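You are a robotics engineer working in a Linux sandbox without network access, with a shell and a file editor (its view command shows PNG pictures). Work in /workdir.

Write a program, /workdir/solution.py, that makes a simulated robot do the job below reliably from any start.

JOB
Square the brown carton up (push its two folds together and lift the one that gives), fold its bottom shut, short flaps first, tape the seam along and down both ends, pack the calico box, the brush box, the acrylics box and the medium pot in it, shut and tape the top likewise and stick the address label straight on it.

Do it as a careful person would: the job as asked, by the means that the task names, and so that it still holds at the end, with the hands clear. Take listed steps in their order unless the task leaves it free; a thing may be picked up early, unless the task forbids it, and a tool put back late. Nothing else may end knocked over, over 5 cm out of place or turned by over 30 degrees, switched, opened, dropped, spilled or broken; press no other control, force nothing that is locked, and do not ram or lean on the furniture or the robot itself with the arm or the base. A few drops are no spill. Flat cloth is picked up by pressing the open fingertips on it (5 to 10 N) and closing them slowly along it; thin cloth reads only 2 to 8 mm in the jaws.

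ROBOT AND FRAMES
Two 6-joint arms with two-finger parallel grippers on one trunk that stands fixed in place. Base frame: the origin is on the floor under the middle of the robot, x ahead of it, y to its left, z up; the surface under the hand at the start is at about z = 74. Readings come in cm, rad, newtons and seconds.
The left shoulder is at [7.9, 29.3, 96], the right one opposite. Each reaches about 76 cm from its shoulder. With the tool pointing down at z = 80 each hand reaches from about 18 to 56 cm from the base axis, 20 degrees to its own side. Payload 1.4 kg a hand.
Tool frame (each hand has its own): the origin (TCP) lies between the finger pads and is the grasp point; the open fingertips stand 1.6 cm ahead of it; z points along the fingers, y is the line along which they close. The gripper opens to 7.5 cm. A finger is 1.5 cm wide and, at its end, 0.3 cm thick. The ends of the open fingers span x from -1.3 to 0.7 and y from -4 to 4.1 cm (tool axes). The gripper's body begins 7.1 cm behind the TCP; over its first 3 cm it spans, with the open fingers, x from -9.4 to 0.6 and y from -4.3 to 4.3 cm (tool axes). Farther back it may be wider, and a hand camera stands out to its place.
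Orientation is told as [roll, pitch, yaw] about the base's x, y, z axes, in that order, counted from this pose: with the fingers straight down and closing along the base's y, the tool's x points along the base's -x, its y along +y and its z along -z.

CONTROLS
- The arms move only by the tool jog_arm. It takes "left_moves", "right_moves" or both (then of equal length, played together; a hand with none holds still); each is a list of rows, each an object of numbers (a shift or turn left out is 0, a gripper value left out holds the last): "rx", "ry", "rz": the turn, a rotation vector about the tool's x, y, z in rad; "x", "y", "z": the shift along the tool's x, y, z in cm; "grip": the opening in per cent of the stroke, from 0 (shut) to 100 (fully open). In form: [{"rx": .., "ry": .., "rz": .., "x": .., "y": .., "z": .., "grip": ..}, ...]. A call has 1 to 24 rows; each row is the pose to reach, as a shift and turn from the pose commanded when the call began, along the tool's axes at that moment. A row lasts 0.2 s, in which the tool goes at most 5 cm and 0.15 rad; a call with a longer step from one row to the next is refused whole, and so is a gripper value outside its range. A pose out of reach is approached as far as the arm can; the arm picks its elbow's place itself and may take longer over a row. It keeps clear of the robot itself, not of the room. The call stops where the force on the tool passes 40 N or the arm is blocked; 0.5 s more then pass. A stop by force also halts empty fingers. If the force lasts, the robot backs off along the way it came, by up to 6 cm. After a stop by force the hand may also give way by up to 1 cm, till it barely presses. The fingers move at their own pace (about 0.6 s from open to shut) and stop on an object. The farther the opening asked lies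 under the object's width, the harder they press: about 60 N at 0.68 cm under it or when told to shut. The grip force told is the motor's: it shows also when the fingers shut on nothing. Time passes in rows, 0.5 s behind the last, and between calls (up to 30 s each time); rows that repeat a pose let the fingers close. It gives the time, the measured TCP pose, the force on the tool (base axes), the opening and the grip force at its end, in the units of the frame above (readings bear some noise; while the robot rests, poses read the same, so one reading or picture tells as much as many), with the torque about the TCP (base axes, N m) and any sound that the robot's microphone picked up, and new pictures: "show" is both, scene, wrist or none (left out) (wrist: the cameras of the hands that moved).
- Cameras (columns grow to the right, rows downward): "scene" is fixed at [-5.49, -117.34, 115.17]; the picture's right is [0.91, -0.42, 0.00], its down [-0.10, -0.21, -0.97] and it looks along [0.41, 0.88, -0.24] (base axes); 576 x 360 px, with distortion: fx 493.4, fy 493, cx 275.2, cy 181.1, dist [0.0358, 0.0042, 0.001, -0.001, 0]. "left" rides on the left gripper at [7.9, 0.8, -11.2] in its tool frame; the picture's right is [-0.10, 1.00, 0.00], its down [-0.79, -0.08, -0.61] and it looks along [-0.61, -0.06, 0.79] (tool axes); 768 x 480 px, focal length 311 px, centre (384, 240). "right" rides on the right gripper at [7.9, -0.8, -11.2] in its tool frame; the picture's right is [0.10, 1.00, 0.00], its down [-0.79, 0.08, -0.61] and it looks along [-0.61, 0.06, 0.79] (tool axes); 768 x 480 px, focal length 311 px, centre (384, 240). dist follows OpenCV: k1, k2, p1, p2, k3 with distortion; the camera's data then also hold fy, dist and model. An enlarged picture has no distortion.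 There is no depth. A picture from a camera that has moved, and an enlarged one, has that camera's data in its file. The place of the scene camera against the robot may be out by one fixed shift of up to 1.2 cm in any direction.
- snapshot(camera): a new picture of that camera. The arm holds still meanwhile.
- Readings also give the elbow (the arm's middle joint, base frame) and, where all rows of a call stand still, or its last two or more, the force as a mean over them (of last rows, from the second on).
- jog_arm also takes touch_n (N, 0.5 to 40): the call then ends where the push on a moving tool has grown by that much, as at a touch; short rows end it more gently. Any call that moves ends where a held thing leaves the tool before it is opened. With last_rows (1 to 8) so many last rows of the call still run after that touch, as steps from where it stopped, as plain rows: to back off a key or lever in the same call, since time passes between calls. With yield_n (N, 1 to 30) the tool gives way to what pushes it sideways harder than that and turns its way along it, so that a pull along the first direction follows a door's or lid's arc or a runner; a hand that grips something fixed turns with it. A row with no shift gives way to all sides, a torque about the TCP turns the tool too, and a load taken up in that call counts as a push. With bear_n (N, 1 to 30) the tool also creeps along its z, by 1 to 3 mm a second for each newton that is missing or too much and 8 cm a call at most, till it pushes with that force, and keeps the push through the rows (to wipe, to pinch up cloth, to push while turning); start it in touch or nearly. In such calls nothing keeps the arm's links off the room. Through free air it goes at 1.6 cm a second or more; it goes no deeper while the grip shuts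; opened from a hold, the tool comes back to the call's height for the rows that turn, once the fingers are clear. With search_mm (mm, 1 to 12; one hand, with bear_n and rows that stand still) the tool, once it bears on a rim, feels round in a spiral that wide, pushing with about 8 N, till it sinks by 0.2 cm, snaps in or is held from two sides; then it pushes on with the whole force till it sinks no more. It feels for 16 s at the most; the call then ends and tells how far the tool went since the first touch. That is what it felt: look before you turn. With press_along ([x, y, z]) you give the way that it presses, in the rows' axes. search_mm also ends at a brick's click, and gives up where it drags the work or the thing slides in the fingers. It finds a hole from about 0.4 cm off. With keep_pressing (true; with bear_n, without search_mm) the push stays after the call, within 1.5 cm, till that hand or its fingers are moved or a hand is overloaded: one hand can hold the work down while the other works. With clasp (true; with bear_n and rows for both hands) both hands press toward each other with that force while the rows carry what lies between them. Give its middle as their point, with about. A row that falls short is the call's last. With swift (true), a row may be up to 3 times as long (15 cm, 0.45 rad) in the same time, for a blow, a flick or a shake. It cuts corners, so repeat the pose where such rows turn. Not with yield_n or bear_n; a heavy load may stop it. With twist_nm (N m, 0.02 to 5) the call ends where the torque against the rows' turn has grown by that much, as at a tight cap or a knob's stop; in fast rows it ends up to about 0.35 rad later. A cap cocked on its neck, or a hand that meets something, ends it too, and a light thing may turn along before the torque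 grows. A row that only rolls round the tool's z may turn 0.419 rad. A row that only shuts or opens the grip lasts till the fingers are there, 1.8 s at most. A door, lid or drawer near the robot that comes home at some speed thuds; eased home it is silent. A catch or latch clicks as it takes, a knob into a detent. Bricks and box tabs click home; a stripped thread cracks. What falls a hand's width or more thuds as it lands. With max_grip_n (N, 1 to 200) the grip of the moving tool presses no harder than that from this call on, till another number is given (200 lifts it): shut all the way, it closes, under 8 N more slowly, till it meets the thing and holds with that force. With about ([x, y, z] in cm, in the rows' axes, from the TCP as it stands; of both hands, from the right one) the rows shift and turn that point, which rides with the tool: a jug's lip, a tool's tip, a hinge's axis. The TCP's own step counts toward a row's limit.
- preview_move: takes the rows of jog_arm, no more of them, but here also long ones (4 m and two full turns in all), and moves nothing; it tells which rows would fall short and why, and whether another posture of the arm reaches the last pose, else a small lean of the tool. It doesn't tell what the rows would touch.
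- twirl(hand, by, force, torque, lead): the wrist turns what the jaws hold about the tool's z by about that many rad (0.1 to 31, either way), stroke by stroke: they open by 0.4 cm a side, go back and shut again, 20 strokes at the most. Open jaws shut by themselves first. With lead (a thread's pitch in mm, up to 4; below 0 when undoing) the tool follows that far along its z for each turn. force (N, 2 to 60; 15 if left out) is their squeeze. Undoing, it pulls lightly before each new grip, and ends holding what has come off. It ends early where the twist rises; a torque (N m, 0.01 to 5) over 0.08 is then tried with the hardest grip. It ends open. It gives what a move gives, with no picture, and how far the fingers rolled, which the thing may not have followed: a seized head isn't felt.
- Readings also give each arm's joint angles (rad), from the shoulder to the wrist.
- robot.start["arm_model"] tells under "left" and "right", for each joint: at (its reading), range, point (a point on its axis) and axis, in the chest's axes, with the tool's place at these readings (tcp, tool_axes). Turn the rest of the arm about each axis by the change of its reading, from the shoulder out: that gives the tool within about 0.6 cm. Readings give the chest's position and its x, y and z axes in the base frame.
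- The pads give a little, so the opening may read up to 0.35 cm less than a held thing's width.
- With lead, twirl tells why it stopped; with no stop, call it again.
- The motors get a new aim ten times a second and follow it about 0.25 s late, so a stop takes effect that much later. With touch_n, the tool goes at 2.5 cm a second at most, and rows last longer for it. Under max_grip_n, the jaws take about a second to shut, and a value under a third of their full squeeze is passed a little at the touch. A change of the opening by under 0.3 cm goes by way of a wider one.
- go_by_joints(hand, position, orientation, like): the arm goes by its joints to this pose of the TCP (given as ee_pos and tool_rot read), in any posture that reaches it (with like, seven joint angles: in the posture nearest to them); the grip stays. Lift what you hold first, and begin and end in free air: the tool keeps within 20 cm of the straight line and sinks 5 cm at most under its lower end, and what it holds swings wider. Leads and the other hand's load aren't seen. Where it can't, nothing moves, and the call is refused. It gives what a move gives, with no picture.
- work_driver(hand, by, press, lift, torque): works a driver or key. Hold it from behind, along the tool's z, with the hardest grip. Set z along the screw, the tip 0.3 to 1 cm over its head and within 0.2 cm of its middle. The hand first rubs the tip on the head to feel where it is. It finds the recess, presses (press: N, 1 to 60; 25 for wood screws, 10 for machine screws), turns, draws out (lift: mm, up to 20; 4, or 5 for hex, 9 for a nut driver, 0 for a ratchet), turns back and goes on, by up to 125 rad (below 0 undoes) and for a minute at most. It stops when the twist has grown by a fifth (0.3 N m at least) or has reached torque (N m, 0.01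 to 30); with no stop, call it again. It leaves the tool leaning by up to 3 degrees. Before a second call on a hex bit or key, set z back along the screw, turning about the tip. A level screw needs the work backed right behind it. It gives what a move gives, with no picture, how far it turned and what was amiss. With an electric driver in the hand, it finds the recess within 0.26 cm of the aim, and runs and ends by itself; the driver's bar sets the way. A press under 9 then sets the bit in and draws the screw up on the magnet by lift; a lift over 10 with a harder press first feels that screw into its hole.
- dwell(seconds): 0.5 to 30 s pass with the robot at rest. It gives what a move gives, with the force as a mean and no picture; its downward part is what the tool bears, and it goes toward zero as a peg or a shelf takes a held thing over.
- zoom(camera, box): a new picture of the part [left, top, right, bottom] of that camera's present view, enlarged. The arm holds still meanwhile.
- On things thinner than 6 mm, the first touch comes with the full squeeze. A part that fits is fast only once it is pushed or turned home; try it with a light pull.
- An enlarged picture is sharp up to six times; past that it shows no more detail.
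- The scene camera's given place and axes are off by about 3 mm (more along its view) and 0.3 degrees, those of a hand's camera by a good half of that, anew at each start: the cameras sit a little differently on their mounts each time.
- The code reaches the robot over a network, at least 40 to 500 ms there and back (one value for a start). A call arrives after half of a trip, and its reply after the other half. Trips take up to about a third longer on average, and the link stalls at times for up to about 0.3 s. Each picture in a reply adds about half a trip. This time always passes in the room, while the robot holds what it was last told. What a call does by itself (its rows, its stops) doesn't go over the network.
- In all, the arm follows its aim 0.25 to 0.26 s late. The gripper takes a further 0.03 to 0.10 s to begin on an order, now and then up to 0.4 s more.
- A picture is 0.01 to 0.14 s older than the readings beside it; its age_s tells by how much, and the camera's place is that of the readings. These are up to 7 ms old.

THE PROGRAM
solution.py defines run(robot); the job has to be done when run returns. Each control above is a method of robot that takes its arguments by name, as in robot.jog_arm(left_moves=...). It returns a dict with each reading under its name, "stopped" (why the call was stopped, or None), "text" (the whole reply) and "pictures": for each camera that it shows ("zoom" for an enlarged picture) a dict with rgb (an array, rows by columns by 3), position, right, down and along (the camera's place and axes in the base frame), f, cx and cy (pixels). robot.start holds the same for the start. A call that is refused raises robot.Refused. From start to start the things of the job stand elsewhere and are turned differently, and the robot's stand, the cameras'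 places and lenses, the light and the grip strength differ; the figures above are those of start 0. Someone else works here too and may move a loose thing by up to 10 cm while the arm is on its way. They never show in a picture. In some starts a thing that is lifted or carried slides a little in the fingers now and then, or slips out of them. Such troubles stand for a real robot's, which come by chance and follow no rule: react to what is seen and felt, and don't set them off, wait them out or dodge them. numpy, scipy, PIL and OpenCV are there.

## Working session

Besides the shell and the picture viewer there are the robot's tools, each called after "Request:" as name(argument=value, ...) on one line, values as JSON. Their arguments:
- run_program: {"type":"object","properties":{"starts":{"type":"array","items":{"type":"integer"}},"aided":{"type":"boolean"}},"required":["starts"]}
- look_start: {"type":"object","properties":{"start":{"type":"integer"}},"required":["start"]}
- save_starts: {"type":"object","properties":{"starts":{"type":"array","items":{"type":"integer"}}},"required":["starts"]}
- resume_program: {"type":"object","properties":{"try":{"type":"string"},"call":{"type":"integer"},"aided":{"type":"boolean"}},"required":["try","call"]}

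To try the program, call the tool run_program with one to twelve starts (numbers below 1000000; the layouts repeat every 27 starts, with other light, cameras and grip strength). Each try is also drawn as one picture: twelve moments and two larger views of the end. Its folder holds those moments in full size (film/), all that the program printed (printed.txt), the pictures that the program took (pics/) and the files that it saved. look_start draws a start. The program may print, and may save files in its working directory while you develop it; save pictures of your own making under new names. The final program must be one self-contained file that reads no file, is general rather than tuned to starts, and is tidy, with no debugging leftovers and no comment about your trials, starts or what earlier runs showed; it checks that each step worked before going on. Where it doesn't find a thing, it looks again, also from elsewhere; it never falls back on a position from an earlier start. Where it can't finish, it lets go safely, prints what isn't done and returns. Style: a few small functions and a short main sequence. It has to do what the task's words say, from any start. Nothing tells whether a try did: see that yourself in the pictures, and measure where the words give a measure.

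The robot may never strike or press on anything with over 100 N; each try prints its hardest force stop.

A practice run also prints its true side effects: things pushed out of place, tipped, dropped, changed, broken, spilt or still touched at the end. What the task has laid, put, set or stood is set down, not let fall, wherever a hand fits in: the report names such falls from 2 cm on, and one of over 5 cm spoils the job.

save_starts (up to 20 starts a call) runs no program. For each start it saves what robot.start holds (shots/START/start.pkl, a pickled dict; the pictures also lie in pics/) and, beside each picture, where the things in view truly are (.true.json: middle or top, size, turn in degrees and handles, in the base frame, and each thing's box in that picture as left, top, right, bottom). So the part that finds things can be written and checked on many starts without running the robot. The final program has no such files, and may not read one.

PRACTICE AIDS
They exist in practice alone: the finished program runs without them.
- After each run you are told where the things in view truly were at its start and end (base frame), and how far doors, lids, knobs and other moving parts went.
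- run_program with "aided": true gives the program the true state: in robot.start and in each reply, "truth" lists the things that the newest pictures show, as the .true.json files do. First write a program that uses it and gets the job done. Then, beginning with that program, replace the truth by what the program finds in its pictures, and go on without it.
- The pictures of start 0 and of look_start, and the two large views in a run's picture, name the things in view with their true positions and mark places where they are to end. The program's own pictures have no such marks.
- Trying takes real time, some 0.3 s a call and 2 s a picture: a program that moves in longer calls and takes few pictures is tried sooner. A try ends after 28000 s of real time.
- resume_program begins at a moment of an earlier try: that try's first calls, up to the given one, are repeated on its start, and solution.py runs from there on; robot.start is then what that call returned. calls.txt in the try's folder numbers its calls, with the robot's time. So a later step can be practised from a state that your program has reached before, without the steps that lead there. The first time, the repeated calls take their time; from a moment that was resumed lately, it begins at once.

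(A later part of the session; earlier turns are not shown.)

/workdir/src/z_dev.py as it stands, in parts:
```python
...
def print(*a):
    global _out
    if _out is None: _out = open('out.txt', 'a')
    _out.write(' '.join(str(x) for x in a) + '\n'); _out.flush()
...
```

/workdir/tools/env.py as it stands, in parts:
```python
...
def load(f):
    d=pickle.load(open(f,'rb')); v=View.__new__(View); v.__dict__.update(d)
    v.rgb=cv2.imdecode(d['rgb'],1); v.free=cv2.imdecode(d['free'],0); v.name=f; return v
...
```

```bash
cd /workdir && for f in e39 e12 e15 e38 e27 e29 e31; do echo "#### $f"; cat exp/$f.py; done
```

```text
#### e39
def experiment(rig,S):
    F=flat_frame(); at=apply(F,[0,-5,8]); Y=F[:3,1]; Z=F[:3,2]; A,B=rig.left,rig.right
    L=lambda y,z,t=0.35: F@hand_at([-1,y,z],[0.25,-t,-1],[-1,0,0])
    R=lambda y,z,t=-0.15: F@hand_at([-1,y,z],[0.4,t,-1],[-1,0,0])
    rig.swing(L(12,8),R(-28,8),grips=dict(left=0,right=0),hold=3)
    rig.move(L(12,0.3),R(-28,0.5),speed=6)
    rig.move((L(12,0.3),-15*Z),R(-26.3,0.5),speed=3); say('touch','l','r')
    rig.move((L(12,0.3),-15*Z-12*Y),(R(-26.3,0.5),12*Y),speed=3); say('12','l','r')
    for dz in (0,2,3,4,4):
        T=B.fk(B.sent); d=T[:3,:3].T@(Z*dz); n=10
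        r=rig.robot.jog_arm(right_moves=[dict(x=float(d[0]*k/n),y=float(d[1]*k/n),z=float(d[2]*k/n)) for k in range(1,n+1)],bear_n=28,press_along=[float(v) for v in T[:3,:3].T@Y])
        A.read(r); B.read(r); say(f'bear{dz}','l','r'); shot('b',at,28); print(TR('left wall')['now'],TR('brown carton')['tilt'])
        if TR('left wall')['now']>10: break
#### e12
def experiment(rig,S):
    F=S['F']; at=apply(F,[0,-5,8]); X,Y,Z=F[:3,:3].T
    al=[0.5,0.7,-0.5]; cs=[-1,0,0]
    R=lambda y,z,x=-4: F@hand_at([x,y,z],al,cs)
    def arc(a,r):
        a=np.radians(a); return R(-11.3-r*np.cos(a)-0.6*np.sin(a),0.35+r*np.sin(a)-0.6*np.cos(a))
    T=rig.right.pose@shift(z=-8)
    while rig.move(right=T,speed=10,hold=4): pass
    shot('rel',cams='r'); say('released','l','r')
    rig.left.push=0*Z
    L=lambda x,y,z: F@hand_at([x,y,z],[0.9,-0.6,-0.8],[0,1,0])
    rig.move(left=[L(-12,1,3),L(-9.3,-1,3),L(-9.3,-1,1.2)],speed=8); rig.left.push=-12*Z; rig.move(left=L(-9.3,-1,1.)); shot('pin',cams='r'); say('pin','l')
    checkpoint('rel',S)
    rig.move(right=R(-26,18),grips=dict(right=0))
    for top in(125,145):
        a0=180-TR('back wall')['now']
        rig.move(right=[arc(a0-25,12)])
        rig.move(right=[arc(a,12) for a in range(int(a0)-20,top+1,5)],speed=8); shot(f'{top}',cams='r'); say(f'{top}','l','r')
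        checkpoint(f'{top}',S)
        rig.move(right=[arc(a,12) for a in range(top,40,-5)],speed=10,hold=4); shot(f'r{top}',cams='r'); say(f'back','l','r')
        checkpoint(f'r{top}',S)
    rig.robot.dwell(seconds=10); shot('end',at,28); say('')
#### e15
def experiment(rig,S):
    F=S['F']; L,R=rig.left,rig.right; at=[46,-14,88]
    c0,p0,c1,p1=np.array([48.65,-11.45,81.85]),-75,np.array([45.5,-16,86.3]),-45
    def K(c,psi,r): G['carton']=(shift(*c)@turn('z',psi)@turn('x',45+r),)
    def left(c,psi,r,d=0): return spit(c,psi)@shift(z=-11.35-d)@turn('z',r)@turn('y',30)@shift(*-TIP)
    def right(c,psi,d=0): return shift(*c)@turn('z',psi)@hand_at([11.35+d,0,0],[-0.42,0.75,-0.5],[0,-0.5,-0.75],TIP+[0,4.05,0])
    K(c0,p0,45)
    L.push=np.zeros(3)
    rig.move([shift(-4,0,6)@L.pose,shift(-6,16,10)@L.pose,shift(z=6)@left(c0,p0,45,4)],[shift(0,-3,2)@R.pose,right(c0,p0,4),right(c0,p0,3)]); say('around')
    rig.move(left(c0,p0,45,1.5),right(c0,p0,1.5),grips=dict(left=7.5,right=7.5),hold=3); say('pre','l','r')
    rig.move(left(c0,p0,45,0),right(c0,p0,0),speed=3)
    def go(c,psi,r,n=1,f=6,**k):
        A=turn('z',psi)[:3,0]; L.push,R.push=f*A,-f*A; K(c,psi,r)
        c_,p_,r_=S.get('last',(c,psi,r)); S['last']=c,psi,r; s=np.linspace(0,1,n+1)[1:]; G['carton']=None if n>1 else G['carton']
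        return rig.move([left(c_+(c-c_)*t,p_+(psi-p_)*t,r_+(r-r_)*t) for t in s],[right(c_+(c-c_)*t,p_+(psi-p_)*t) for t in s],speed=8,**k)
    go(c0,p0,45,f=3); go(c0,p0,45); shot('clasp',at,30); say('clasp','l','r')
    up=lambda c:np.r_[c[:2],90.5]
    go(up(c0),p0,45); shot('up',at,30); say('up','l','r')
    go(up(c1),p1,-45,n=9); shot('turned',at,30); say('turned','l','r')
    go(c1,p1,-45); shot('down',at,30); say('down','l','r')
    go(c1,p1,-45,f=0)
    while rig.move(left(c1,p1,-45,3),right(c1,p1,3),speed=5): pass
    rig.move(shift(z=14)@left(c1,p1,0,8),shift(z=6)@right(c1,p1,4)); shot('off',at,30,cams='ls'); say('off','l','r'); print(truthK())
    checkpoint('stand',S)
#### e38
def clasp(c,psi,r,d=0,f=0):
    A=turn('z',psi)[:3,0]
    return (spit(c,psi)@shift(z=-11.35-d)@turn('z',r)@turn('y',30)@shift(*-TIP),f*A),(shift(*c)@turn('z',psi)@hand_at([11.35+d,0,0],[-0.42,0.75,-0.5],[0,-0.5,-0.75],TIP+[0,4.05,0]),-f*A)
def both(rig,*ks,**o): return rig.move(*map(list,zip(*[clasp(*k) for k in ks])),**o)
def quarter(rig,c0,p0,c1,p1):
    at=[45,-15,86]; c0,c1=np.array(c0),np.array(c1); up=lambda c:np.r_[c[:2],90.5]
    both(rig,(c0,p0,45,2),grips=dict(left=7.5,right=7.5),hold=2); rig.settle('left','right'); say('pre','l','r')
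    both(rig,(c0,p0,45,0),(c0,p0,45,0,6),speed=3); say('clasp','l','r')
    both(rig,*[(up(c0+(c1-c0)*t),p0+(p1-p0)*t,45-90*t,0,6) for t in np.linspace(0,1,10)],speed=8); shot('turned',at,28); say('turned','l','r')
    both(rig,(c1,p1,-45,0,6),speed=6); say('down','l','r')
    both(rig,(c1,p1,-45,0,0),(c1,p1,-45,3),speed=5); shot('off',at,28); say('off')
def centre():
    T=G['rec'].truth; return (np.array(T['brown carton']['centre'])+T['back wall']['centre'])/2, wrap(T['brown carton']['yaw']+45,180)-45
def experiment(rig,S):
    C=S['C']; L,R=rig.left,rig.right; held=G['held']=S['held']; Z=17.55
    g=lambda x,z,th,fx,fz: (C@gunC(x,Z+z,th)@inv(held),C[:3,:3]@[fx,0,fz])
    rig.move(right=[g(-12.6,-5,50,2,0),g(-13,-5,30,2,0),g(-15,-5,30,0,0)],speed=4)
    P=L.fk(L.goal); rig.move([(P,FREE),shift(z=5)@P],[g(-16,-3,30,0,0),g(-16,6,30,0,0)],speed=10)
    rig.swing([0.3,0.3,1.3,1.0,1.3,0]); rig.move(right=g(20,6,20,0,0))
    T=S['Gn']@inv(held); rig.swing(right=shift(z=13)@T); rig.move(right=shift(z=2)@T,hold=2); rig.settle('right'); say('over','r')
    rig.move(right=T,speed=3); R.weight=0; R.bias*=0; rig.move(right=T); say('laid','r'); rig.grip(right=6); G['held']=None; R.tip=TIP
    rig.move(right=shift(z=12)@T); shot('gun',cams='r'); others()
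    rig.swing(cam_at(L,apply(C,[-26,8,26]),apply(C,[-11,0,14])),hold=3); shot('near',cams='l'); say('near'); checkpoint('taped',S)
    c,p=centre(); print(c,p); G['carton']=(shift(*c)@turn('z',p),(90,90))
    a,b=clasp(c,p,45,5); rig.swing(shift(z=6)@a[0],shift(z=6)@b[0]); G['carton']=None
    quarter(rig,c,p,[45,-16,81.85],-45); c,p=centre() if not G.get('dry') else ([45,-16,81.85],-45); print(c,p); checkpoint('lying',S)
    quarter(rig,c,p,[45,-16,79.15],-45); print(centre())
    a,b=clasp([45,-16,79.15],-45,-45,5); rig.move(shift(z=18)@a[0],shift(z=18)@b[0]); shot('end',cams='lr'); S['C']=truthK('top'); checkpoint('upright',S)
#### e27
def experiment(rig,S):
    C=S['C']=shift(45.2,-16,74)@turn('z',-41); L,R=rig.left,rig.right; at=[45,-14,92]; H=16.8
    def K(s,l=0): G['carton']=(C@shift(z=12.3),(s,l))
    def P(a,r,o,y): u,z=onflap(a,r,o); return np.array([11+u,y,H+z])
    def Q(a,x,r=6,o=0.8): u,z=onflap(a,r,o); return np.array([x,7.5+u,H+.4+z])
    left=lambda a: C@hand_at(P(a,4.5,0.6,-7.0)*[-1,1,1],dirn(5,30),[0,0,-1],[0.5,0,1.6])
    def jaws(s,a,r,x,o,h=0,p=30): return C@shift(0,7.5*s,H+.4)@turn('x',s*a)@hand_at([x,(.17+o)*s,r],dirn(h,p),[0,0,-1],[.5,0,1.6])
    right=lambda a: C@hand_at(P(a,5.5,0.7,np.interp(a,[0,90],[-1.5,1.5])),dirn(90,np.interp(a,[0,90,130],[40,68,75])),[0,-1,0])
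    lright=lambda a,up=0: C@shift(z=up)@hand_at(Q(a,2,7.5,.35)*[1,-1,1],dirn(90,18),[0,0,-1],[0.6,0,-0.4])
    K(0)
    rig.move([shift(-2,2,2)@left(-30),left(-20)],[shift(z=4)@right(-30),right(-20)],grips=dict(left=7.5,right=0),hold=3); say('pre')
    K(60); rig.move([left(a) for a in range(-10,61,10)],[right(a) for a in range(-10,61,10)],speed=6,hold=0)
    K(100); L.push=np.array([0,0,-5.]); R.push=np.array([0,0,-5.])
    rig.move([left(a) for a in (70,80,90,95)],[right(a) for a in range(70,101,10)],speed=6); say('100','l','r')
    rig.move([jaws(-1,0,-.2,-6.5,-.6,h) for h in np.linspace(8,22,5)],grips=dict(left=[7.5,1.7]),hold=0); say('shut','l')
    rig.move([jaws(-1,a,np.interp(a,[30,70],[-.2,1.2]),-6.5,-.6,22) for a in range(5,71,5)],speed=7,hold=2); shot('roll',at,22,cams='l'); say('roll','l','r'); checkpoint('roll',S)
    G['carton']=None; R.push=np.zeros(3); g=L.fk(L.goal)
    rig.move([g,g],[right(100)@shift(z=-9),lright(50,2)]); say('let go','l','r'); C=truthK()
    R.push=np.array([0,0,-5.]); rig.move(right=lright(48),speed=6,hold=0)
    L.push=np.zeros(3); rig.move([jaws(-1,*k) for k in np.linspace([66,1.8,-6.5,-.4,20],[48,4.5,-8,.5,5],6)],grips=dict(left=[1.8,4.5]),speed=6,hold=2); shot('free',at,22,cams='l');say('free','l','r')
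    rig.move(jaws(-1,48,5,-14,.5),speed=10); say('out','l')
    R.push=np.array([0,0,-10.])
    rig.move([jaws(-1,20,5,-16,0),jaws(1,0,4.5,-16,0,0,20),jaws(1,0,4.5,-14,0,0,20)],[lright(60),lright(75),lright(90)],grips=dict(left=6),hold=1); shot('pre',at,22,cams='l'); say('pre','l','r'); truthK(); S['C']=C; checkpoint('pre',S)
    if not G.get('dry') and TR('front bottom flap')['now']<80: return
    pinch=lambda a: jaws(1,a,4.5,-7.5,0,0,20)
    rig.move(pinch(0),speed=10); rig.grip(25,left=0); say('pinch','l')
    rig.move([pinch(a) for a in range(5,51,5)],speed=8); shot('50',at,22); say('50','l','r'); checkpoint('50',S)
    R.push=np.zeros(3); L.push=np.array([0,0,-5.]); rig.move([pinch(50)]*2,[lright(65),lright(45,1.5)]); say('lift','l')
    rig.move([pinch(a) for a in range(55,81,5)],speed=8,hold=10); shot('80',at,22); say('80','l')
    L.push=np.zeros(3); rig.move([pinch(a) for a in range(75,39,-5)],speed=8,grips=dict(left=[0.8,1.5,4])); say('open','l')
    rig.move(jaws(1,40,6,-15,0,0,20),lright(45,6)@shift(z=-6)); shot('end',at,22); say('end'); S['C']=truthK(); checkpoint('tent',S)
#### e29
def experiment(rig,S):
    C=S['C']=shift(45.2,-16,74)@turn('z',-41); L,R=rig.left,rig.right; at=[45,-14,92]; H=16.8
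    def K(s,l=0): G['carton']=(C@shift(z=12.3),(s,l))
    def P(a,r,o,y): u,z=onflap(a,r,o); return np.array([11+u,y,H+z])
    def Q(a,x,r=6,o=0.8): u,z=onflap(a,r,o); return np.array([x,7.5+u,H+.4+z])
    left=lambda a: C@hand_at(P(a,4.5,0.6,-7.0)*[-1,1,1],dirn(5,30),[0,0,-1],[0.5,0,1.6])
    def jaws(s,a,r,x,o,h=0,p=30): return C@shift(0,7.5*s,H+.4)@turn('x',s*a)@hand_at([x,(.17+o)*s,r],dirn(h,p),[0,0,-1],[.5,0,1.6])
    right=lambda a: C@hand_at(P(a,5.5,0.7,np.interp(a,[0,90],[-1.5,1.5])),dirn(90,np.interp(a,[0,90,130],[40,68,75])),[0,-1,0])
    lright=lambda a,up=0: C@shift(z=up)@hand_at(Q(a,3,7.5,.35)*[1,-1,1],dirn(90,14),[0,0,-1],[0.6,0,-1.6])
    G['carton']=None; first=lambda a: jaws(-1,a,np.interp(a,[30,70,90],[-.2,1.2,2]),-6.5,np.interp(a,[60,90],[-.6,0]),22)
    rig.move([first(a) for a in range(75,91,5)],speed=7,hold=14); shot('roll',at,22,cams='l'); say('roll','l','r')
    L.push=np.zeros(3); rig.move([first(a) for a in range(80,39,-10)],grips=dict(left=[1.7,2.5])); say('back','l')
    rig.move([jaws(-1,38,2.5,-7.5,0,15),jaws(-1,38,5,-14,0,10)],grips=dict(left=4),speed=8); shot('out',at,22); say('out','l')
    R.push=np.zeros(3); rig.move([jaws(-1,20,8,-17,0),jaws(1,0,4.5,-17,0,0,20)],[right(100)@shift(z=-9),lright(38,2)]); shot('off',at,22); say('off'); C=truthK()
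    rig.move(right=lright(45),speed=6,hold=0); R.push=np.array([0,0,-8.]); rig.move(right=[lright(50),lright(60)],speed=5,hold=2); say('60','r')
    rig.move([jaws(1,0,4.5,-15,0,0,20)]*2,[lright(75),lright(90)],grips=dict(left=6),speed=6,hold=1); shot('pre',at,22,cams='l'); say('pre','l','r'); truthK(); S['C']=C; checkpoint('pre',S)
    if not G.get('dry') and TR('front bottom flap')['now']<80: return
    pinch=lambda a: jaws(1,a,4.5,-7.5,0,0,20)
    rig.move(pinch(0),speed=10); rig.grip(25,left=0); say('pinch','l')
    rig.move([pinch(a) for a in range(5,51,5)],speed=8); shot('50',at,22); say('50','l','r'); checkpoint('50',S)
    R.push=np.zeros(3); L.push=np.array([0,0,-5.]); rig.move([pinch(50)]*2,[lright(65),lright(45,1.5)]); say('lift','l')
    rig.move([pinch(a) for a in range(55,81,5)],speed=8,hold=10); shot('80',at,22); say('80','l')
    L.push=np.zeros(3); rig.move([pinch(a) for a in range(75,39,-5)],speed=8,grips=dict(left=[0.8,1.5,4])); say('open','l')
    rig.move(jaws(1,40,6,-15,0,0,20),lright(45,6)@shift(z=-6)); shot('end',at,22); say('end'); S['C']=truthK(); checkpoint('tent',S)
#### e31
def experiment(rig,S):
    C=S['C']; L,R=rig.left,rig.right; at=[47,-17,93]; H=17.2
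    def Q(s,a,x,r=6,o=0.35): u,z=onflap(a,r,o); return np.array([x,s*(7.5+u),H+z])
    def jaws(s,a,r,x,o,h=0,p=30): return C@shift(0,7.5*s,H)@turn('x',s*a)@hand_at([x,(.17+o)*s,r],dirn(h,p),[0,0,-1],[.5,0,1.6])
    bar=lambda a,up=0: C@shift(z=up)@hand_at(Q(-1,a,3,7.5),dirn(90,14),[0,0,-1],[0.6,0,-1.6])
    right=lambda a,o=.45: C@hand_at(Q(-1,a,7,5.5,o),dirn(90,40),[0,0,-1],[.5,0,1.6])
    left=lambda a,up=0: C@shift(z=up)@hand_at(Q(1,a,1,7.5),dirn(-72,8),[0,0,-1],[.6,0,-0.8])
    pinch=lambda a,x=-7.5: jaws(1,a,4.5,x,0,0,20)
    R.push=np.zeros(3); rig.move(right=[bar(65),bar(45,1.5)]); shot('off',at,20); say('off'); C=truthK()
    rig.move(right=[right(45,3),right(48,1)])
    rig.move(right=right(55),speed=6,hold=0); R.push=np.array([0,0,-10.]); rig.move(right=[right(a) for a in (60,70,80,90)],speed=6); say('first','r')
    rig.move(pinch(0,-15)); rig.move(pinch(0),speed=10); rig.grip(25,left=0); say('pinch','l')
    rig.move([pinch(a) for a in range(5,76,5)],speed=8,hold=10); shot('75',at,20); say('75','l','r')
    rig.move([pinch(a) for a in range(70,34,-5)],speed=8,grips=dict(left=[0.8,1.5,4])); say('open','l')
    rig.move([jaws(1,35,5,-14,0,0,20),shift(z=6)@jaws(1,10,5,-14,0,-20,15),left(33,3),left(33,1)],grips=dict(left=[4,4,1])); shot('pre',at,20); say('pre','l'); truthK()
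    rig.move(left(45),speed=6,hold=0); L.push=np.array([0,0,-5.]); rig.move([left(a) for a in (50,60,70)],speed=6); say('70','l','r')
    L.push=np.array([0,0,-8.]); rig.move([left(a) for a in (80,90)],speed=6); shot('both',at,20,cams='l'); say('90','l','r')
    L.push=np.array([0,0,-16.]); R.push=np.zeros(3); rig.move([left(90)]*2,[right(90,3),right(90,10)@shift(z=-6)]); shot('held',at,20); say('held','l'); S['C0']=C; S['C']=truthK(); checkpoint('held',S)
```

```bash
cd /workdir && for f in e32 e35 e37 e40 e41 e42; do echo "#### $f"; cat exp/$f.py; done; cat tools/lay.py; python3 tools/lay.py
```

```text
#### e32
def experiment(rig,S):
    C=S['C']; L,R=rig.left,rig.right; at=[47,-22,95]; H=17.2
    L.push=np.array([0,0,-8.]); rig.move(shift(z=-.3)@L.pose)
    Gn=gun_truth()@shift(-6,-1.7)@turn('z',6)@shift(6,1.7); phi=np.radians(20)
    grasp=hand_at([-5.5,-1.7,2.8],[np.sin(phi),0,-np.cos(phi)],[np.cos(phi),0,np.sin(phi)],[0,0,0])
    rig.swing(right=shift(z=14)@Gn@grasp,grips=dict(right=6))
    rig.move(right=Gn@shift(z=6)@grasp,hold=2); rig.settle('right')
    rig.move(right=Gn@grasp,speed=8,hold=2); say('at','r')
    rig.grip(right=0); say('grip','r'); shot('grip',cams='r'); others()
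    held=G['held']=S['held']=inv(R.pose)@gun_truth() if not G.get('dry') else inv(grasp); S['Gn']=Gn; print(inv(held).round(2).tolist())
    R.weight,R.weight_at,R.tip=4.0,apply(held,[2,0,2.6]),apply(held,ROLLER); R.bias*=0
    rig.move(right=shift(z=13)@Gn@grasp,speed=10,hold=2); say('lift','r')
    G['carton']=(C@shift(z=12.3),(90,90)); Z=17.55
    g=lambda x,z,th: C@gunC(x,z,th)@inv(held)
    rig.swing(right=g(28,Z,10),hold=3); say('swing','r'); print(roller(C,held))
    rig.move(right=[g(17,Z-5,10),g(14.5,Z-5,10)],speed=10,hold=3); say('near','r'); print(roller(C,held))
    rig.settle('right'); shot('near',at,20); say('near','r'); print(roller(C,held)); others(); checkpoint('near',S)
    rig.move(right=g(12.5,Z-5,10),speed=4); R.push=C[:3,:3]@[-3,0,0]; rig.move(right=g(12.5,Z-5,10),hold=3); shot('touch',at,16); say('touch','r'); print(roller(C,held)); others()
    rig.move(right=g(12.5,Z-.5,10),speed=4); shot('up',at,16); say('up','r','l'); print(roller(C,held)); others(); checkpoint('up',S)
#### e35
def experiment(rig,S):
    C=S['C']; L,R=rig.left,rig.right; at=[48,-23,91]; held=G['held']=S['held']; Z=17.55
    g=lambda x,z,th,fx,fz: (C@gunC(x,Z+z,th)@inv(held),C[:3,:3]@[fx,0,fz])
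    def go(*ks,pic=False,speed=3,**k):
        rig.move(right=[g(*a) for a in ks],speed=speed,**k); print(G['rec'].n,ks[-1],roller(C,held))
        if pic: shot('p',apply(C,[min(ks[-1][0]+4,9),0,17]),12)
    go((12.6,-5,5,0,0),(12.6,-5,5,-5,0),(12.6,-.8,5,-5,0),pic=True)
    go((12.3,.3,8,-3,0)); go((11.8,1,10,-2.5,-2),pic=True); go((11,1.5,12,-2.5,-3)); go((10,1.2,15,-2,-5),pic=True); go((8.5,1.2,15,-2,-7),pic=True); say('top','l'); checkpoint('top',S)
    P=L.fk(L.goal); side=C@shift(0,6.3,0)@inv(C)
    rig.move([(P,FREE),shift(z=1)@P],speed=5); say('lifted','l'); print(roller(C,held)); shot('lifted',at,12)
    rig.move([shift(z=1)@side@P,side@P,(side@P,[0,0,-8])],speed=8); say('side','l'); checkpoint('side',S)
    go((4,1.2,22,-2,-7),pic=True); go((3.5,1.2,22,-1.5,-5),(0,1.2,30,-1.5,-5)); go((-.5,1.2,30,-1,-3.5),(-4,1.2,36,-1,-3.5),pic=True);  go((-4.5,1.2,36,-.7,-2),(-8,1.2,42,-.7,-2),pic=True); say('end','l'); checkpoint('end',S)
#### e37
def experiment(rig,S):
    C=S['C']; L,R=rig.left,rig.right; at=[48,-23,91]; held=G['held']=S['held']; Z=17.55
    g=lambda x,z,th,fx,fz: (C@gunC(x,Z+z,th)@inv(held),C[:3,:3]@[fx,0,fz])
    where=lambda: apply(inv(C)@R.pose@held,ROLLER)
    def go(*ks,pic=False,speed=3,**k):
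        rig.move(right=[g(*a) for a in ks],speed=speed,**k); print(G['rec'].n,ks[-1],roller(C,held))
        if pic: shot('p',apply(C,[min(ks[-1][0]+6,9),0,17]),16)
    go((6,1.2,18,-.5,-7),(-8,1.2,42,-.5,-7),speed=5); top=where()[2]; checkpoint('pre',S)
    for x in np.arange(-10,-15,-.7):
        go((round(x,1),1.2,47,-.5,-6),hold=0)
        if where()[2]<top-.7: break
    go((-12.6,-1,50,0,0)); go((-12.6,-1,50,6,0)); go((-12.6,-5,50,6,0),pic=True); say('down','l'); checkpoint('down',S)
    go((-12.6,-5,50,2,0),(-13,-5,30,2,0))
    for x in(-14,-15,-16,-17,-18,-19): go((x,-5,30,0,0))
    go((-19,8,22,0,0),speed=10); say('up','l'); P=L.fk(L.goal); rig.move([(P,FREE),shift(z=3)@P,shift(-3,14,6)@P],speed=8); shot('done',[44,-18,88],22); say('off'); checkpoint('taped',S)
    rig.swing(right=shift(z=13)@S['Gn']@inv(held)); rig.swing(cam_at(L,apply(C,[-28,5,26]),apply(C,[-11,0,14])),hold=3); shot('near',cams='l')
#### e40
def lab():
    R=G['rec']
    if 'address label' in R.fresh: t=TR('address label'); print('   label',{a:b for a,b in t.items() if a not in('name','box')})
def experiment(rig,S):
    L,R=rig.left,rig.right; t=TR('address label'); B=S['B']=shift(*t['centre'])@turn('z',t['yaw']+90); at=apply(B,[-2,0,0])
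    P=lambda x,z=0,p=15: B@hand_at([x,0,z],dirn(0,p),[0,1,0])
    rig.swing(P(-12,6),cam_at(R,apply(B,[-5,-25,8]),at),grips=dict(left=3),hold=3); zoomw('side',R,at,64); shot('far',cams='l'); lab()
    rig.move(P(-7),hold=2); rig.settle('left'); shot('pre',cams='l'); say('pre','l'); checkpoint('pre',S)
    rig.move(P(-3.1,-.1),speed=4,hold=2); shot('in',cams='l'); zoomw('in',R,at,64); say('in','l'); lab()
    rig.grip(10,left=0); zoomw('shut',R,at,64); say('shut','l'); lab()
    rig.move(P(-6,.3),speed=3); zoomw('pull',R,at,80); say('pull','l'); lab()
    rig.move([P(-13,1),P(-14,4)],speed=4); zoomw('off',R,apply(B,[-9,0,2]),112); shot('off',cams='l'); say('off','l'); lab(); checkpoint('off',S)
#### e41
def lab():
    R=G['rec']
    if 'address label' in R.fresh: t=TR('address label'); print('   label',{a:b for a,b in t.items() if a not in('name','box','size')}, apply(inv(G['D']),t['centre']))
def experiment(rig,S):
    L,R=rig.left,rig.right; D=G['D']=shift(47,-8,75)@turn('z',-43); at=apply(D,[-1,0,1]); own=np.array([-.3,0,1.6])
    P=lambda x,z=0,p=33: D@hand_at([x,0,z],dirn(0,p),[0,1,0])
    Q=lambda x,y,z: D@hand_at([x,y,z],dirn(120,50),[0,0,-1])
    rig.swing(shift(z=8)@L.fk(L.goal),Q(6,-14,14))
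    rig.swing(P(-1.4,10),Q(4,-3,8),grips=dict(right=0),hold=3)
    rig.move(P(-1.4,5.5),Q(4,-4,4),hold=2); rig.settle('left','right'); shot('pre',at,12,cams='r'); lab()
    rig.move([P(-1.6,4.5),P(-2.5,3)],speed=3); shot('touch',at,12); lab()
    rig.move([P(-2.9,2),P(-3,1)],speed=3); shot('low',at,12); lab(); say('low','l'); checkpoint('low',S)
    rig.move(right=[Q(3,0,2),Q(3,0,.3),(Q(3,0,.3),[0,0,-6]),(Q(0,0,.3),[0,0,-6])],speed=5); shot('press',at,12); lab(); say('press','r'); checkpoint('press',S)
    rig.move([P(-3,1.6)],grips=dict(left=1.6),hold=2); shot('open',at,12,cams='r'); lab()
    rig.move([P(-5.5,1.9)],speed=3); shot('back',at,12); lab(); say('back','l')
    rig.move([P(-9,3)],speed=3); shot('back',at,12,cams='r'); lab(); say('back','l')
    rig.move(right=[Q(-3.8,0,.3),(Q(-3.8,0,.3),FREE),Q(-1,-2,6)],speed=5); shot('wiped',at,12,cams='r'); lab()
#### e42
def experiment(rig,S):
    for i,v in enumerate(survey(rig)): keep(f'sv{i:02d}',v)
    checkpoint('cal',S); print(G['rec'].truth.get('red tape gun'))
exec(open('/workdir/tools/env.py').read())
ims=[];S=2.3
P=lambda p:(np.c_[(45-np.array(p)[...,1].ravel())*S,(85-np.array(p)[...,0].ravel())*S]).astype(np.int32)
for s in range(27):
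    T=truth0(s); im=np.full((int(85*S),int(125*S),3),255,np.uint8)
    for y in(30,-30):
        for r in(2,49,66): cv2.circle(im,tuple(P([6,y])[0].tolist()),int(r*S),(200,200,255),1)
    for k,c in(('calico box',(0,200,200)),('brush box',(0,0,200)),('acrylics box',(200,0,0)),('medium pot',(0,160,0)),('label feeder',(0,0,0)),('address label',(200,0,200)),('red tape gun',(0,100,255)),('brown carton',(30,90,140))):
        if k not in T: continue
        t=T[k];a,b=np.array(t['size'][:2])/2;F=shift(*t['centre'])@turn('z',t['yaw'])
        q=[[-a,-b,0],[a,-b,0],[a,b,0],[-a,b,0]]
        if k=='brown carton': cv2.polylines(im,[P(apply(F,q))],True,c,1); q=[[-11,-12.3,0],[25.6,-12.3,0],[25.6,12.3,0],[-11,12.3,0]]
        cv2.polylines(im,[P(apply(F,q))],True,c,1)
    ims.append(im)
    g=T.get('red tape gun'); c=T.get('brown carton'); l=T.get('address label')
    print(s,c and (c['centre'][:2],c['yaw']),g and (g['handles'][0][:2],g['yaw'],round(np.hypot(g['handles'][0][0]-6,g['handles'][0][1]+30))), l and (l['centre'][:2],l['yaw']))
mont(ims,'tmp/a.png',6)
0 ([52.0, -15.9], -97.0) None ([61.5, 11.3], -99.0)
1 ([52.3, -15.9], -78.0) None ([45.8, 15.9], -57.0)
2 ([46.9, -5.2], -77.0) None ([48.4, 24.1], -55.0)
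3 None None ([55.5, 13.6], -74.0)
4 None None ([61.1, 2.8], -57.0)
5 ([48.1, -15.1], -98.0) None ([55.2, 11.0], -77.0)
6 ([54.5, -20.2], -84.0) None ([58.1, 16.0], -54.0)
7 ([50.8, -22.6], -79.0) None ([59.9, 8.4], -77.0)
8 ([50.2, -14.5], -93.0) None ([56.5, 12.6], -82.0)
9 ([53.7, -18.7], -81.0) None ([59.9, 12.6], -102.0)
10 ([49.7, -22.2], -78.0) None ([60.4, 4.8], -70.0)
11 ([50.7, -22.5], -79.0) None ([52.4, 11.5], -50.0)
12 ([47.9, -5.0], -74.0) None ([56.1, 21.8], -74.0)
13 ([49.5, -22.4], -78.0) None ([58.7, 9.2], -65.0)
14 ([49.8, -10.3], -69.0) None ([53.5, 16.1], -94.0)
15 ([48.3, -6.8], -78.0) None ([57.5, 22.1], -77.0)
16 ([47.9, -12.0], -74.0) None ([53.3, 22.9], -71.0)
17 ([54.6, -19.2], -100.0) None ([55.4, 9.8], -60.0)
18 ([51.6, -11.8], -82.0) None ([59.9, 23.5], -57.0)
19 ([35.5, -20.7], -131.0) None ([65.8, -2.6], -140.0)
20 None None ([59.6, 4.1], -74.0)
21 ([55.7, -25.7], -101.0) None ([58.5, 6.9], -76.0)
22 ([47.9, -12.0], -74.0) None ([56.1, 14.8], -74.0)
23 ([44.6, -17.0], -91.0) None ([52.0, 16.0], -72.0)
24 ([53.8, -16.2], -85.0) None ([54.6, 11.4], -97.0)
25 ([48.7, -12.6], -87.0) None ([53.1, 14.5], -98.0)
26 ([48.0, -17.3], -54.0) None ([55.4, 9.8], -59.0)
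```

View /workdir/tmp/a.png

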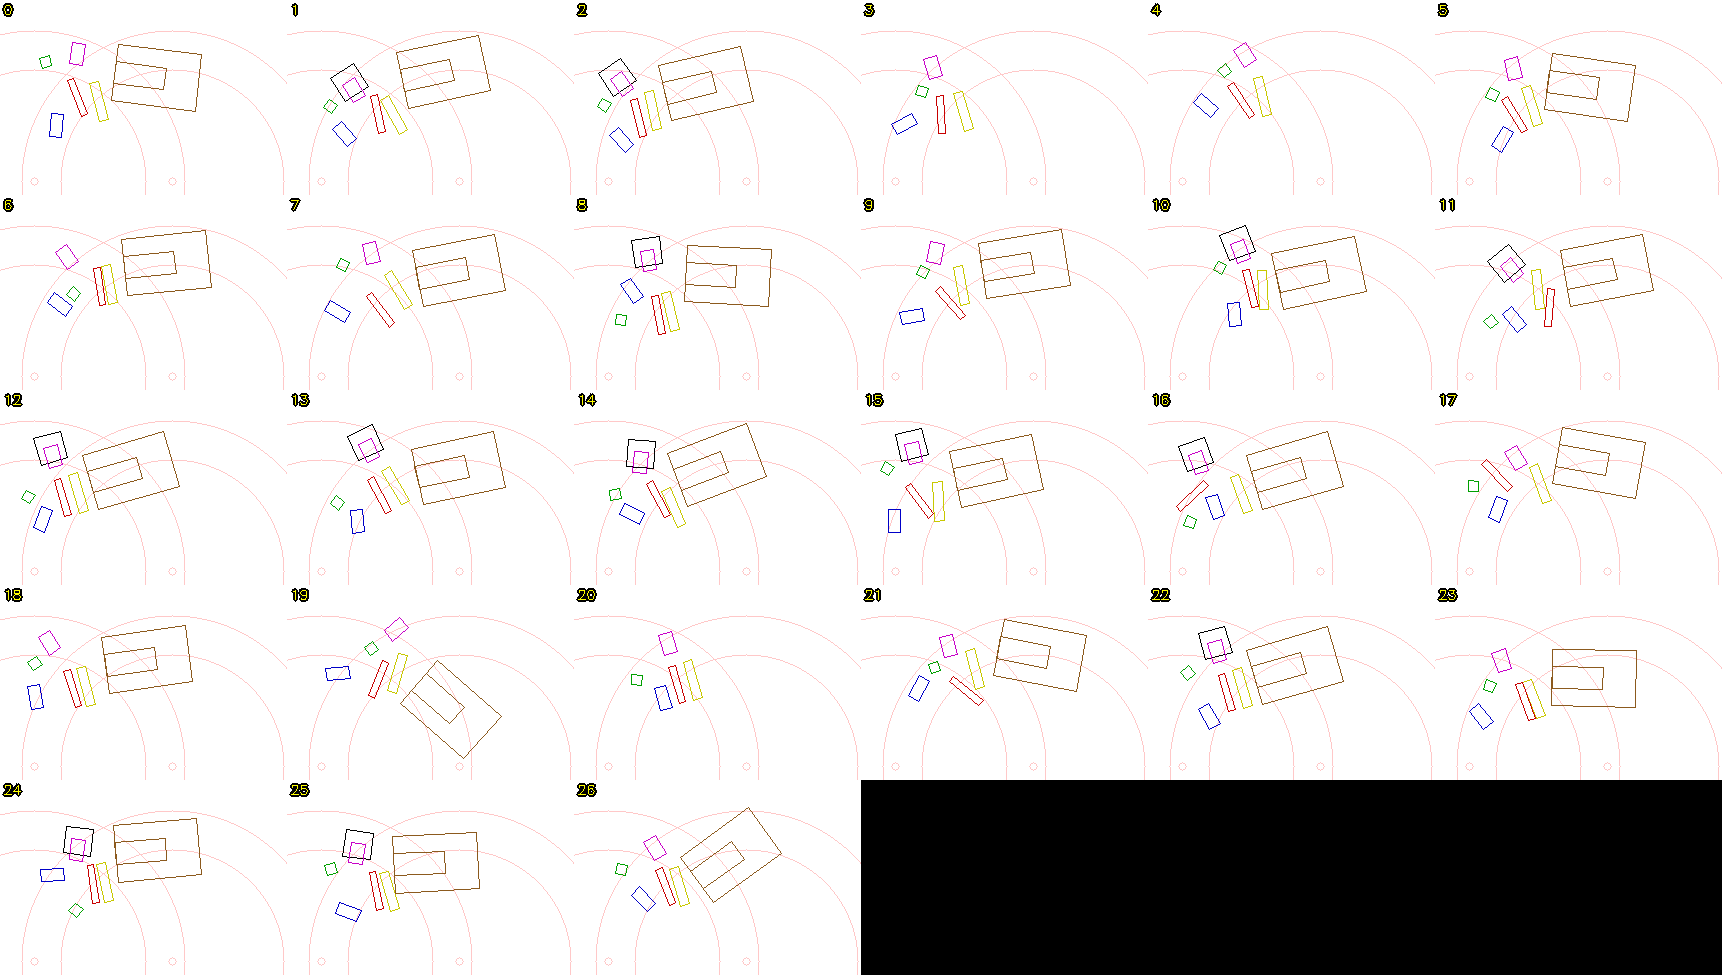

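View /workdir/start0/pics/000_scene.png

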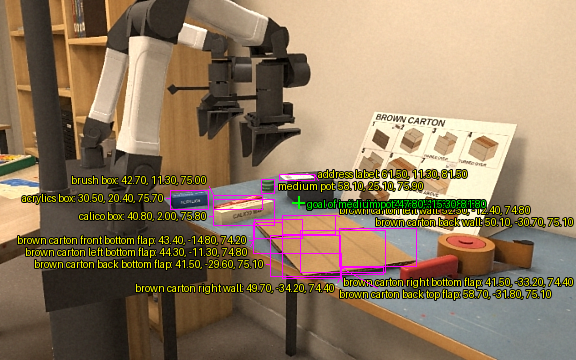

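```bash
cd /workdir && cat tools/body.py tools/clash.py tools/mont.py tools/map.py; ls runs | tail -15; python3 - <<'E'
import pickle
T=pickle.load(open('/workdir/runs/059_start0/ck_cal.pkl','rb'))['truth']
for k,t in T.items(): print(k,{a:b for a,b in t.items() if a not in('name','box')})
E
```

```text
# boxes (frame index, lo, hi) of the arm; frames: 0 J1,1 upper,2 fore,3 J4,4 J5,5 J6,6 tool
def frames_of(hand,q):
    s=1 if hand=='right' else -1; d=np.degrees(q)
    links=[shift(6,-30*s,96)@turn('z',s*d[0]),shift(2)@turn('y',d[1]),shift(z=26.4)@turn('y',d[2]),shift(-6,0,24.5)@turn('y',d[3]),shift(z=7.4)@turn('x',s*(d[4]-90)),turn('z',s*d[5]),shift(4.4,0,16.63)]
    return list(itertools.accumulate(links,np.matmul))
def corners(lo,hi): return np.array([[a,b,c] for a in(lo[0],hi[0]) for b in(lo[1],hi[1]) for c in(lo[2],hi[2])],float)
def cyl(axis,c,r,a,b):
    o=[]
    for t in np.arange(10)*np.pi/5:
        for e in(a,b):
            p=np.array(c,float); p[axis]=e; p[(axis+1)%3]+=r*np.cos(t); p[(axis+2)%3]+=r*np.sin(t); o.append(p)
    return np.array(o)
def tool_parts(hand,w):
    s=1 if hand=='left' else -1; h=w/2
    tipp=np.r_[corners((-1.0,h,1.7),(0.6,h+.3,1.7)),corners((-2.9,h,-2),(0.6,h+.8,-2))]
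    base=np.r_[corners((-2.9,h,-2),(0.6,h+.8,-2)),corners((-9.2,h,-7.1),(0.6,h+2.1,-6.3))]
    return dict(tipA=tipp,tipB=tipp*[1,-1,1],finA=base,finB=base*[1,-1,1],body=corners((-9.4,-4.4,-10),(0.6,4.4,-7.1)),motor=cyl(2,(-4.4,0,0),2.95,-19.5,-10),
      cam=corners((7.1,0.8*s-1.1,-12.9),(9.6,0.8*s+1.1,-10.4)),stalk=corners((-2,0.4*s-.8,-12),(8,0.4*s+.8,-11)))
def parts(hand,q,w):
    f=frames_of(hand,q)
    P=dict(upper=apply(f[1],corners((-3.2,-4,-3),(3.2,4,29.5))),fore=apply(f[2],corners((-8.6,-2.8,2),(-3.4,2.8,22))),elbow=apply(f[2],corners((-8.6,-4,-3),(3,4,6))),
      j4=apply(f[3],cyl(1,(0,0,0),3.1,-3.6,3.6)),j5=apply(f[3],cyl(0,(0,0,7.4),3.1,-9,-3)),br=apply(f[3],corners((-7,-3.5,-1),(0,3.5,5))))
    P.update({k:apply(f[6],v) for k,v in tool_parts(hand,w).items()}); return P
def draw_parts(im,v,P,col=(0,255,0)):
    for p in P.values(): cv2.polylines(im,[cv2.convexHull(v.project(p).astype(np.int32))],True,col,1,cv2.LINE_AA)
from scipy.spatial import ConvexHull
class Cvx:
    def __init__(s,P,step=1.2):
        P=np.array(P,float); h=ConvexHull(P); s.eq=np.unique(h.equations.round(4),axis=0); pts=[P[h.vertices]]
        E={}
        for f,e in zip(h.simplices,h.equations):
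            for a,b in((0,1),(1,2),(0,2)): E.setdefault(tuple(sorted((f[a],f[b]))),[]).append(e)
        for (a,b),e in E.items():
            if len(e)==2 and abs(e[0][:3]@e[1][:3])>0.999: continue
            n=int(np.linalg.norm(P[a]-P[b])/step); pts.append(np.linspace(P[a],P[b],n+2)[1:-1])
        s.pts=np.concatenate(pts); s.c=P.mean(0); s.r=np.linalg.norm(P-s.c,axis=1).max(); s.P=P
def cdist(A,TA,B,TB,cut=4):
    D=inv(TB)@TA
    d=np.linalg.norm(apply(D,A.c)-B.c)-A.r-B.r
    if d>cut: return d
    return min((apply(D,A.pts)@B.eq[:,:3].T+B.eq[:,3]).max(1).min(),(apply(inv(D),B.pts)@A.eq[:,:3].T+A.eq[:,3]).max(1).min())
_c={}
LINKS=dict(upper=(1,corners((-3.2,-4,-3),(3.2,4,29.5))),fore=(2,corners((-8.6,-2.8,2),(-3.4,2.8,22))),elbow=(2,corners((-8.6,-4,-3),(3,4,6))),j4=(3,cyl(1,(0,0,0),3.1,-3.6,3.6)),j5=(3,cyl(0,(0,0,7.4),3.1,-9,-3)),br=(3,corners((-7,-3.5,-1),(0,3.5,5))))
LINKS={k:(i,Cvx(p)) for k,(i,p) in LINKS.items()}
GUNP={k:Cvx(p) for k,p in dict(ghandle=corners((-15.35,-2.8,1),(-3.4,-.6,4.8)),groll=cyl(2,(3.7,1,0),5.3,0,5.8),groller=cyl(2,(14.15,-5.05,0),1.2,0.2,5.3),gplate=np.array([[x,y,z] for x,y in((-3.8,2.8),(-3.8,-2.4),(14,-5.4),(12.5,-2.3)) for z in(0,.3)])).items()}
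def arm_bodies(arm,q,w,held=None):
    f=[shift(*arm.drift)@a for a in frames_of(arm.hand,q)]; key=(arm.hand,round(w,1))
    if key not in _c: _c[key]={k:Cvx(p) for k,p in tool_parts(arm.hand,w).items()}
    B={k:(c,f[i]) for k,(i,c) in LINKS.items()}; B.update({k:(c,f[6]) for k,c in _c[key].items()})
    if held is not None: B.update({k:(c,f[6]@held) for k,c in GUNP.items()})
    return B
TRUNK={'trunk':(Cvx(cyl(2,(0,0,0),6,60,135)),np.eye(4)),'beam':(Cvx(corners((-4,-36,80),(11,36,90))),np.eye(4))}
def nearest(A,B,skip=()):
    return min(((cdist(*a,*b),ka,kb) for ka,a in A.items() if ka not in skip for kb,b in B.items()),default=(99,'',''))
def lowest(A,skip=()): return min((apply(T,c.P)[:,2].min()-74,k,'table') for k,(c,T) in A.items() if k not in skip)
_W={}
def carton_bodies(K,up=(0,0),down=(0,0)):
    # K: centre of the walls, x along the length, z toward 'up' flaps; (short,long) angles
    B={}
    for n,a,half,wid in(('far',0,11.35,7.5),('lft',90,7.85,11),('near',180,11.35,7.5),('rgt',270,7.85,11)):
        if wid not in _W: _W[wid]=Cvx(corners((-.35,-wid,-4.8),(0,wid,4.8))),Cvx(corners((-.35,-wid+.3,0),(0,wid-.3,7.3)))
        T=K@turn('z',a)@shift(half); B['w'+n]=(_W[wid][0],T)
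        B['u'+n]=(_W[wid][1],T@shift(z=4.8)@turn('y',-up[wid>8])); B['d'+n]=(_W[wid][1],T@turn('x',180)@shift(z=4.8)@turn('y',-down[wid>8]))
    return B
def truth_bodies(T):
    return {k:(Cvx(corners(-np.array(t['size'])/2-1e-2,np.array(t['size'])/2)),shift(*t['centre'])@turn('z',t['yaw'])) for k,t in T.items() if k in('calico box','brush box','acrylics box','medium pot','label feeder','address label')}
import sys,cv2,numpy as np
def mont(files,out,cols=3,w=None,labels=None):
    ims=[cv2.imread(f) if isinstance(f,str) else f for f in files]
    if w is None: w=ims[0].shape[1]
    h=max(int(i.shape[0]*w/i.shape[1]) for i in ims)
    o=np.zeros(((len(ims)+cols-1)//cols*h,cols*w,3),np.uint8)
    for k,i in enumerate(ims):
        i=cv2.resize(i,(w,int(i.shape[0]*w/i.shape[1])),interpolation=cv2.INTER_AREA if w<i.shape[1] else cv2.INTER_CUBIC)
        lab=labels[k] if labels else (files[k][-28:] if isinstance(files[k],str) else str(k))
        cv2.putText(i,lab,(3,14),0,0.45,(0,0,0),3);cv2.putText(i,lab,(3,14),0,0.45,(0,255,255),1)
        o[k//cols*h:k//cols*h+i.shape[0],k%cols*w:k%cols*w+w]=i
    cv2.imwrite(out,o)
if __name__=='__main__':
    mont(sys.argv[4:],sys.argv[1],int(sys.argv[2]),int(sys.argv[3]))
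import sys,pickle,numpy as np,cv2,os
sys.path.insert(0,'/workdir/exp'); os.chdir('/workdir/tmp')
from lib0 import *
from builtins import print
os.chdir('/workdir')
V,X,ci,pi,uv,e=pickle.load(open(sys.argv[1]+'/sfm.pkl','rb'))
masks={}
for h in('left','right'):
    g=np.array([cv2.cvtColor(v['c']['rgb'],cv2.COLOR_RGB2GRAY) for v in V if v['h']==h])
    m=(np.percentile(g,85,axis=0)<105).astype(np.uint8); m[:170]=0
    masks[h]=255*(1-cv2.dilate(cv2.morphologyEx(m,cv2.MORPH_CLOSE,np.ones((21,21))),np.ones((21,21))))
S=7.;sz=(int(170*S),int(115*S));A=np.array([[0,-1/S,110],[-1/S,0,60],[0,0,74],[0,0,1]])
st=[]
for v in V[::2]:
    if v['n']<50 and v['i']!=1: continue
    H=v['K']@inv(v['Tt'])[:3]@A
    g=cv2.warpPerspective(v['c']['rgb'],H,sz,flags=cv2.WARP_INVERSE_MAP).astype(np.float16)
    m=cv2.warpPerspective(masks[v['h']],H,sz,flags=cv2.WARP_INVERSE_MAP|cv2.INTER_NEAREST)
    yy,xx=np.mgrid[:sz[1],:sz[0]]; m[(H[2,0]*xx+H[2,1]*yy+H[2,2])<0]=0
    g[m==0]=np.nan;st.append(g)
st=np.sort(np.array(st),axis=0);n=(~np.isnan(st)).sum(0);im=np.nan_to_num(np.take_along_axis(st,(n//2)[None].clip(0,len(st)-1),0)[0]).astype(np.uint8)[:,:,::-1].copy()
P=lambda x,y:(int((60-y)*S),int((110-x)*S))
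for x in range(0,111,10): cv2.line(im,P(x,60),P(x,-110),(90,90,90),1);cv2.putText(im,str(x),P(x,60),0,.5,(0,255,255))
for y in range(-110,61,10): cv2.line(im,P(0,y),P(110,y),(90,90,90),1);cv2.putText(im,str(y),P(-3,y),0,.5,(0,255,255))
for y in(30,-30):
    for r in(2,50,68): cv2.circle(im,P(6,y),int(r*S),(0,0,255),1)
cv2.imwrite('tmp/a.png',im)
054_start22
055_start22
056_start22
057_start22
058_start22
059_start0
059_start1
059_start10
059_start14
059_start17
059_start19
059_start21
059_start26
059_start4
059_start6
brown carton {'centre': [52.0, -15.9, 74.2], 'size': [22.0, 9.6, 0.4], 'yaw': -97.0, 'tilt': 0, 'foot_top_z': [74.0, 74.3]}
calico box {'centre': [40.8, 2.0, 75.8], 'size': [17.0, 4.0, 3.6], 'yaw': 14.0, 'tilt': 0, 'foot_top_z': [74.0, 77.6]}
inside {'top': [47.8, -15.3, 81.8], 'size': [20.8, 13.8], 'yaw': -97.0}
brush box {'centre': [42.7, 11.3, 75.0], 'size': [16.5, 3.0, 2.0], 'yaw': 22.0, 'tilt': 0, 'foot_top_z': [74.0, 76.0]}
acrylics box {'centre': [30.5, 20.4, 75.7], 'size': [10.0, 5.2, 3.4], 'yaw': 176.0, 'tilt': 0, 'foot_top_z': [74.0, 77.4]}
medium pot {'centre': [58.1, 25.1, 75.9], 'size': [4.4, 4.4, 3.8], 'yaw': -75.0, 'tilt': 0, 'foot_top_z': [74.0, 77.8]}
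address label {'centre': [61.5, 11.3, 81.5], 'size': [6.0, 9.0, 0.0], 'yaw': -99.0, 'tilt': 0, 'foot_top_z': [81.4, 81.6]}
front bottom flap {'centre': [43.4, -14.8, 74.2], 'handles': [[40.9, -10.9, 74.2]], 'moves': 'turns', 'axis': [0.13, 0.99, 0.0], 'pivot': [47.2, -15.3, 74.2], 'now': 0.0, 'shut_open': [90.0, 0.0]}
back bottom flap {'centre': [41.5, -29.6, 75.1], 'handles': [[38.1, -32.8, 75.1]], 'moves': 'turns', 'axis': [-0.13, -0.99, 0.0], 'pivot': [45.3, -30.1, 75.1], 'now': 0.0, 'shut_open': [90.0, 0.0]}
left bottom flap {'centre': [44.3, -11.3, 74.8], 'handles': [[41.0, -13.3, 74.9]], 'moves': 'turns', 'axis': [-0.13, -0.99, 0.03], 'pivot': [48.1, -11.8, 74.8], 'now': 0.0, 'shut_open': [90.0, 0.0]}
right bottom flap {'centre': [41.5, -33.2, 74.4], 'handles': [[38.8, -30.4, 74.4]], 'moves': 'turns', 'axis': [0.13, 0.99, -0.03], 'pivot': [45.3, -33.7, 74.4], 'now': -0.0, 'shut_open': [90.0, 0.0]}
back wall {'centre': [50.1, -30.7, 75.1], 'moves': 'turns', 'axis': [-0.99, 0.13, 0.0], 'pivot': [48.7, -41.6, 74.9], 'now': 178.0, 'shut_open': [90.0, 0.0]}
left wall {'centre': [52.5, -12.4, 74.8], 'moves': 'turns', 'axis': [-0.99, 0.13, 0.0], 'pivot': [51.5, -19.8, 74.9], 'now': 2.0, 'shut_open': [90.0, 0.0]}
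right wall {'centre': [49.7, -34.2, 74.4], 'moves': 'turns', 'axis': [-0.99, 0.13, 0.0], 'pivot': [50.6, -26.8, 74.3], 'now': 2.0, 'shut_open': [90.0, 0.0]}
front top flap {'centre': [60.6, -17.0, 74.2], 'handles': [[63.5, -17.3, 74.2]], 'moves': 'turns', 'axis': [-0.13, -0.99, 0.0], 'pivot': [56.8, -16.5, 74.2], 'now': 0.0, 'shut_open': [90.0, 0.0]}
back top flap {'centre': [58.7, -31.8, 75.1], 'handles': [[61.6, -32.2, 75.1]], 'moves': 'turns', 'axis': [0.13, 0.99, 0.0], 'pivot': [54.9, -31.3, 75.1], 'now': 0.0, 'shut_open': [90.0, 0.0]}
left top flap {'centre': [60.6, -13.4, 74.8], 'handles': [[63.6, -13.8, 74.8]], 'moves': 'turns', 'axis': [0.13, 0.99, -0.03], 'pivot': [56.8, -12.9, 74.8], 'now': 0.0, 'shut_open': [90.0, 0.0]}
right top flap {'centre': [57.8, -35.3, 74.4], 'handles': [[60.8, -35.6, 74.4]], 'moves': 'turns', 'axis': [-0.13, -0.99, 0.03], 'pivot': [54.0, -34.8, 74.4], 'now': -0.0, 'shut_open': [90.0, 0.0]}
used round brush {'centre': [24.1, 53.8, 84.1], 'size': [19.0, 0.8, 0.8], 'yaw': -45.0, 'tilt': 59, 'foot_top_z': [75.7, 92.4]}
used flat brush {'centre': [25.1, 54.1, 84.6], 'size': [20.5, 0.8, 0.8], 'yaw': -45.0, 'tilt': 58, 'foot_top_z': [75.7, 93.5]}
brown brush pot {'centre': [23.3, 55.9, 80.2], 'size': [7.8, 7.8, 10.5], 'yaw': -45.0, 'tilt': 0, 'foot_top_z': [75.0, 85.5]}
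used filbert brush {'centre': [25.2, 55.3, 83.6], 'size': [18.0, 0.8, 0.8], 'yaw': -45.0, 'tilt': 59, 'foot_top_z': [75.7, 91.6]}
red tape gun {'centre': [66.1, -48.5, 76.9], 'size': [30.7, 12.5, 5.8], 'yaw': 3.0, 'tilt': 0, 'foot_top_z': [74.0, 79.8], 'handles': [[56.9, -50.7, 76.9]]}
```

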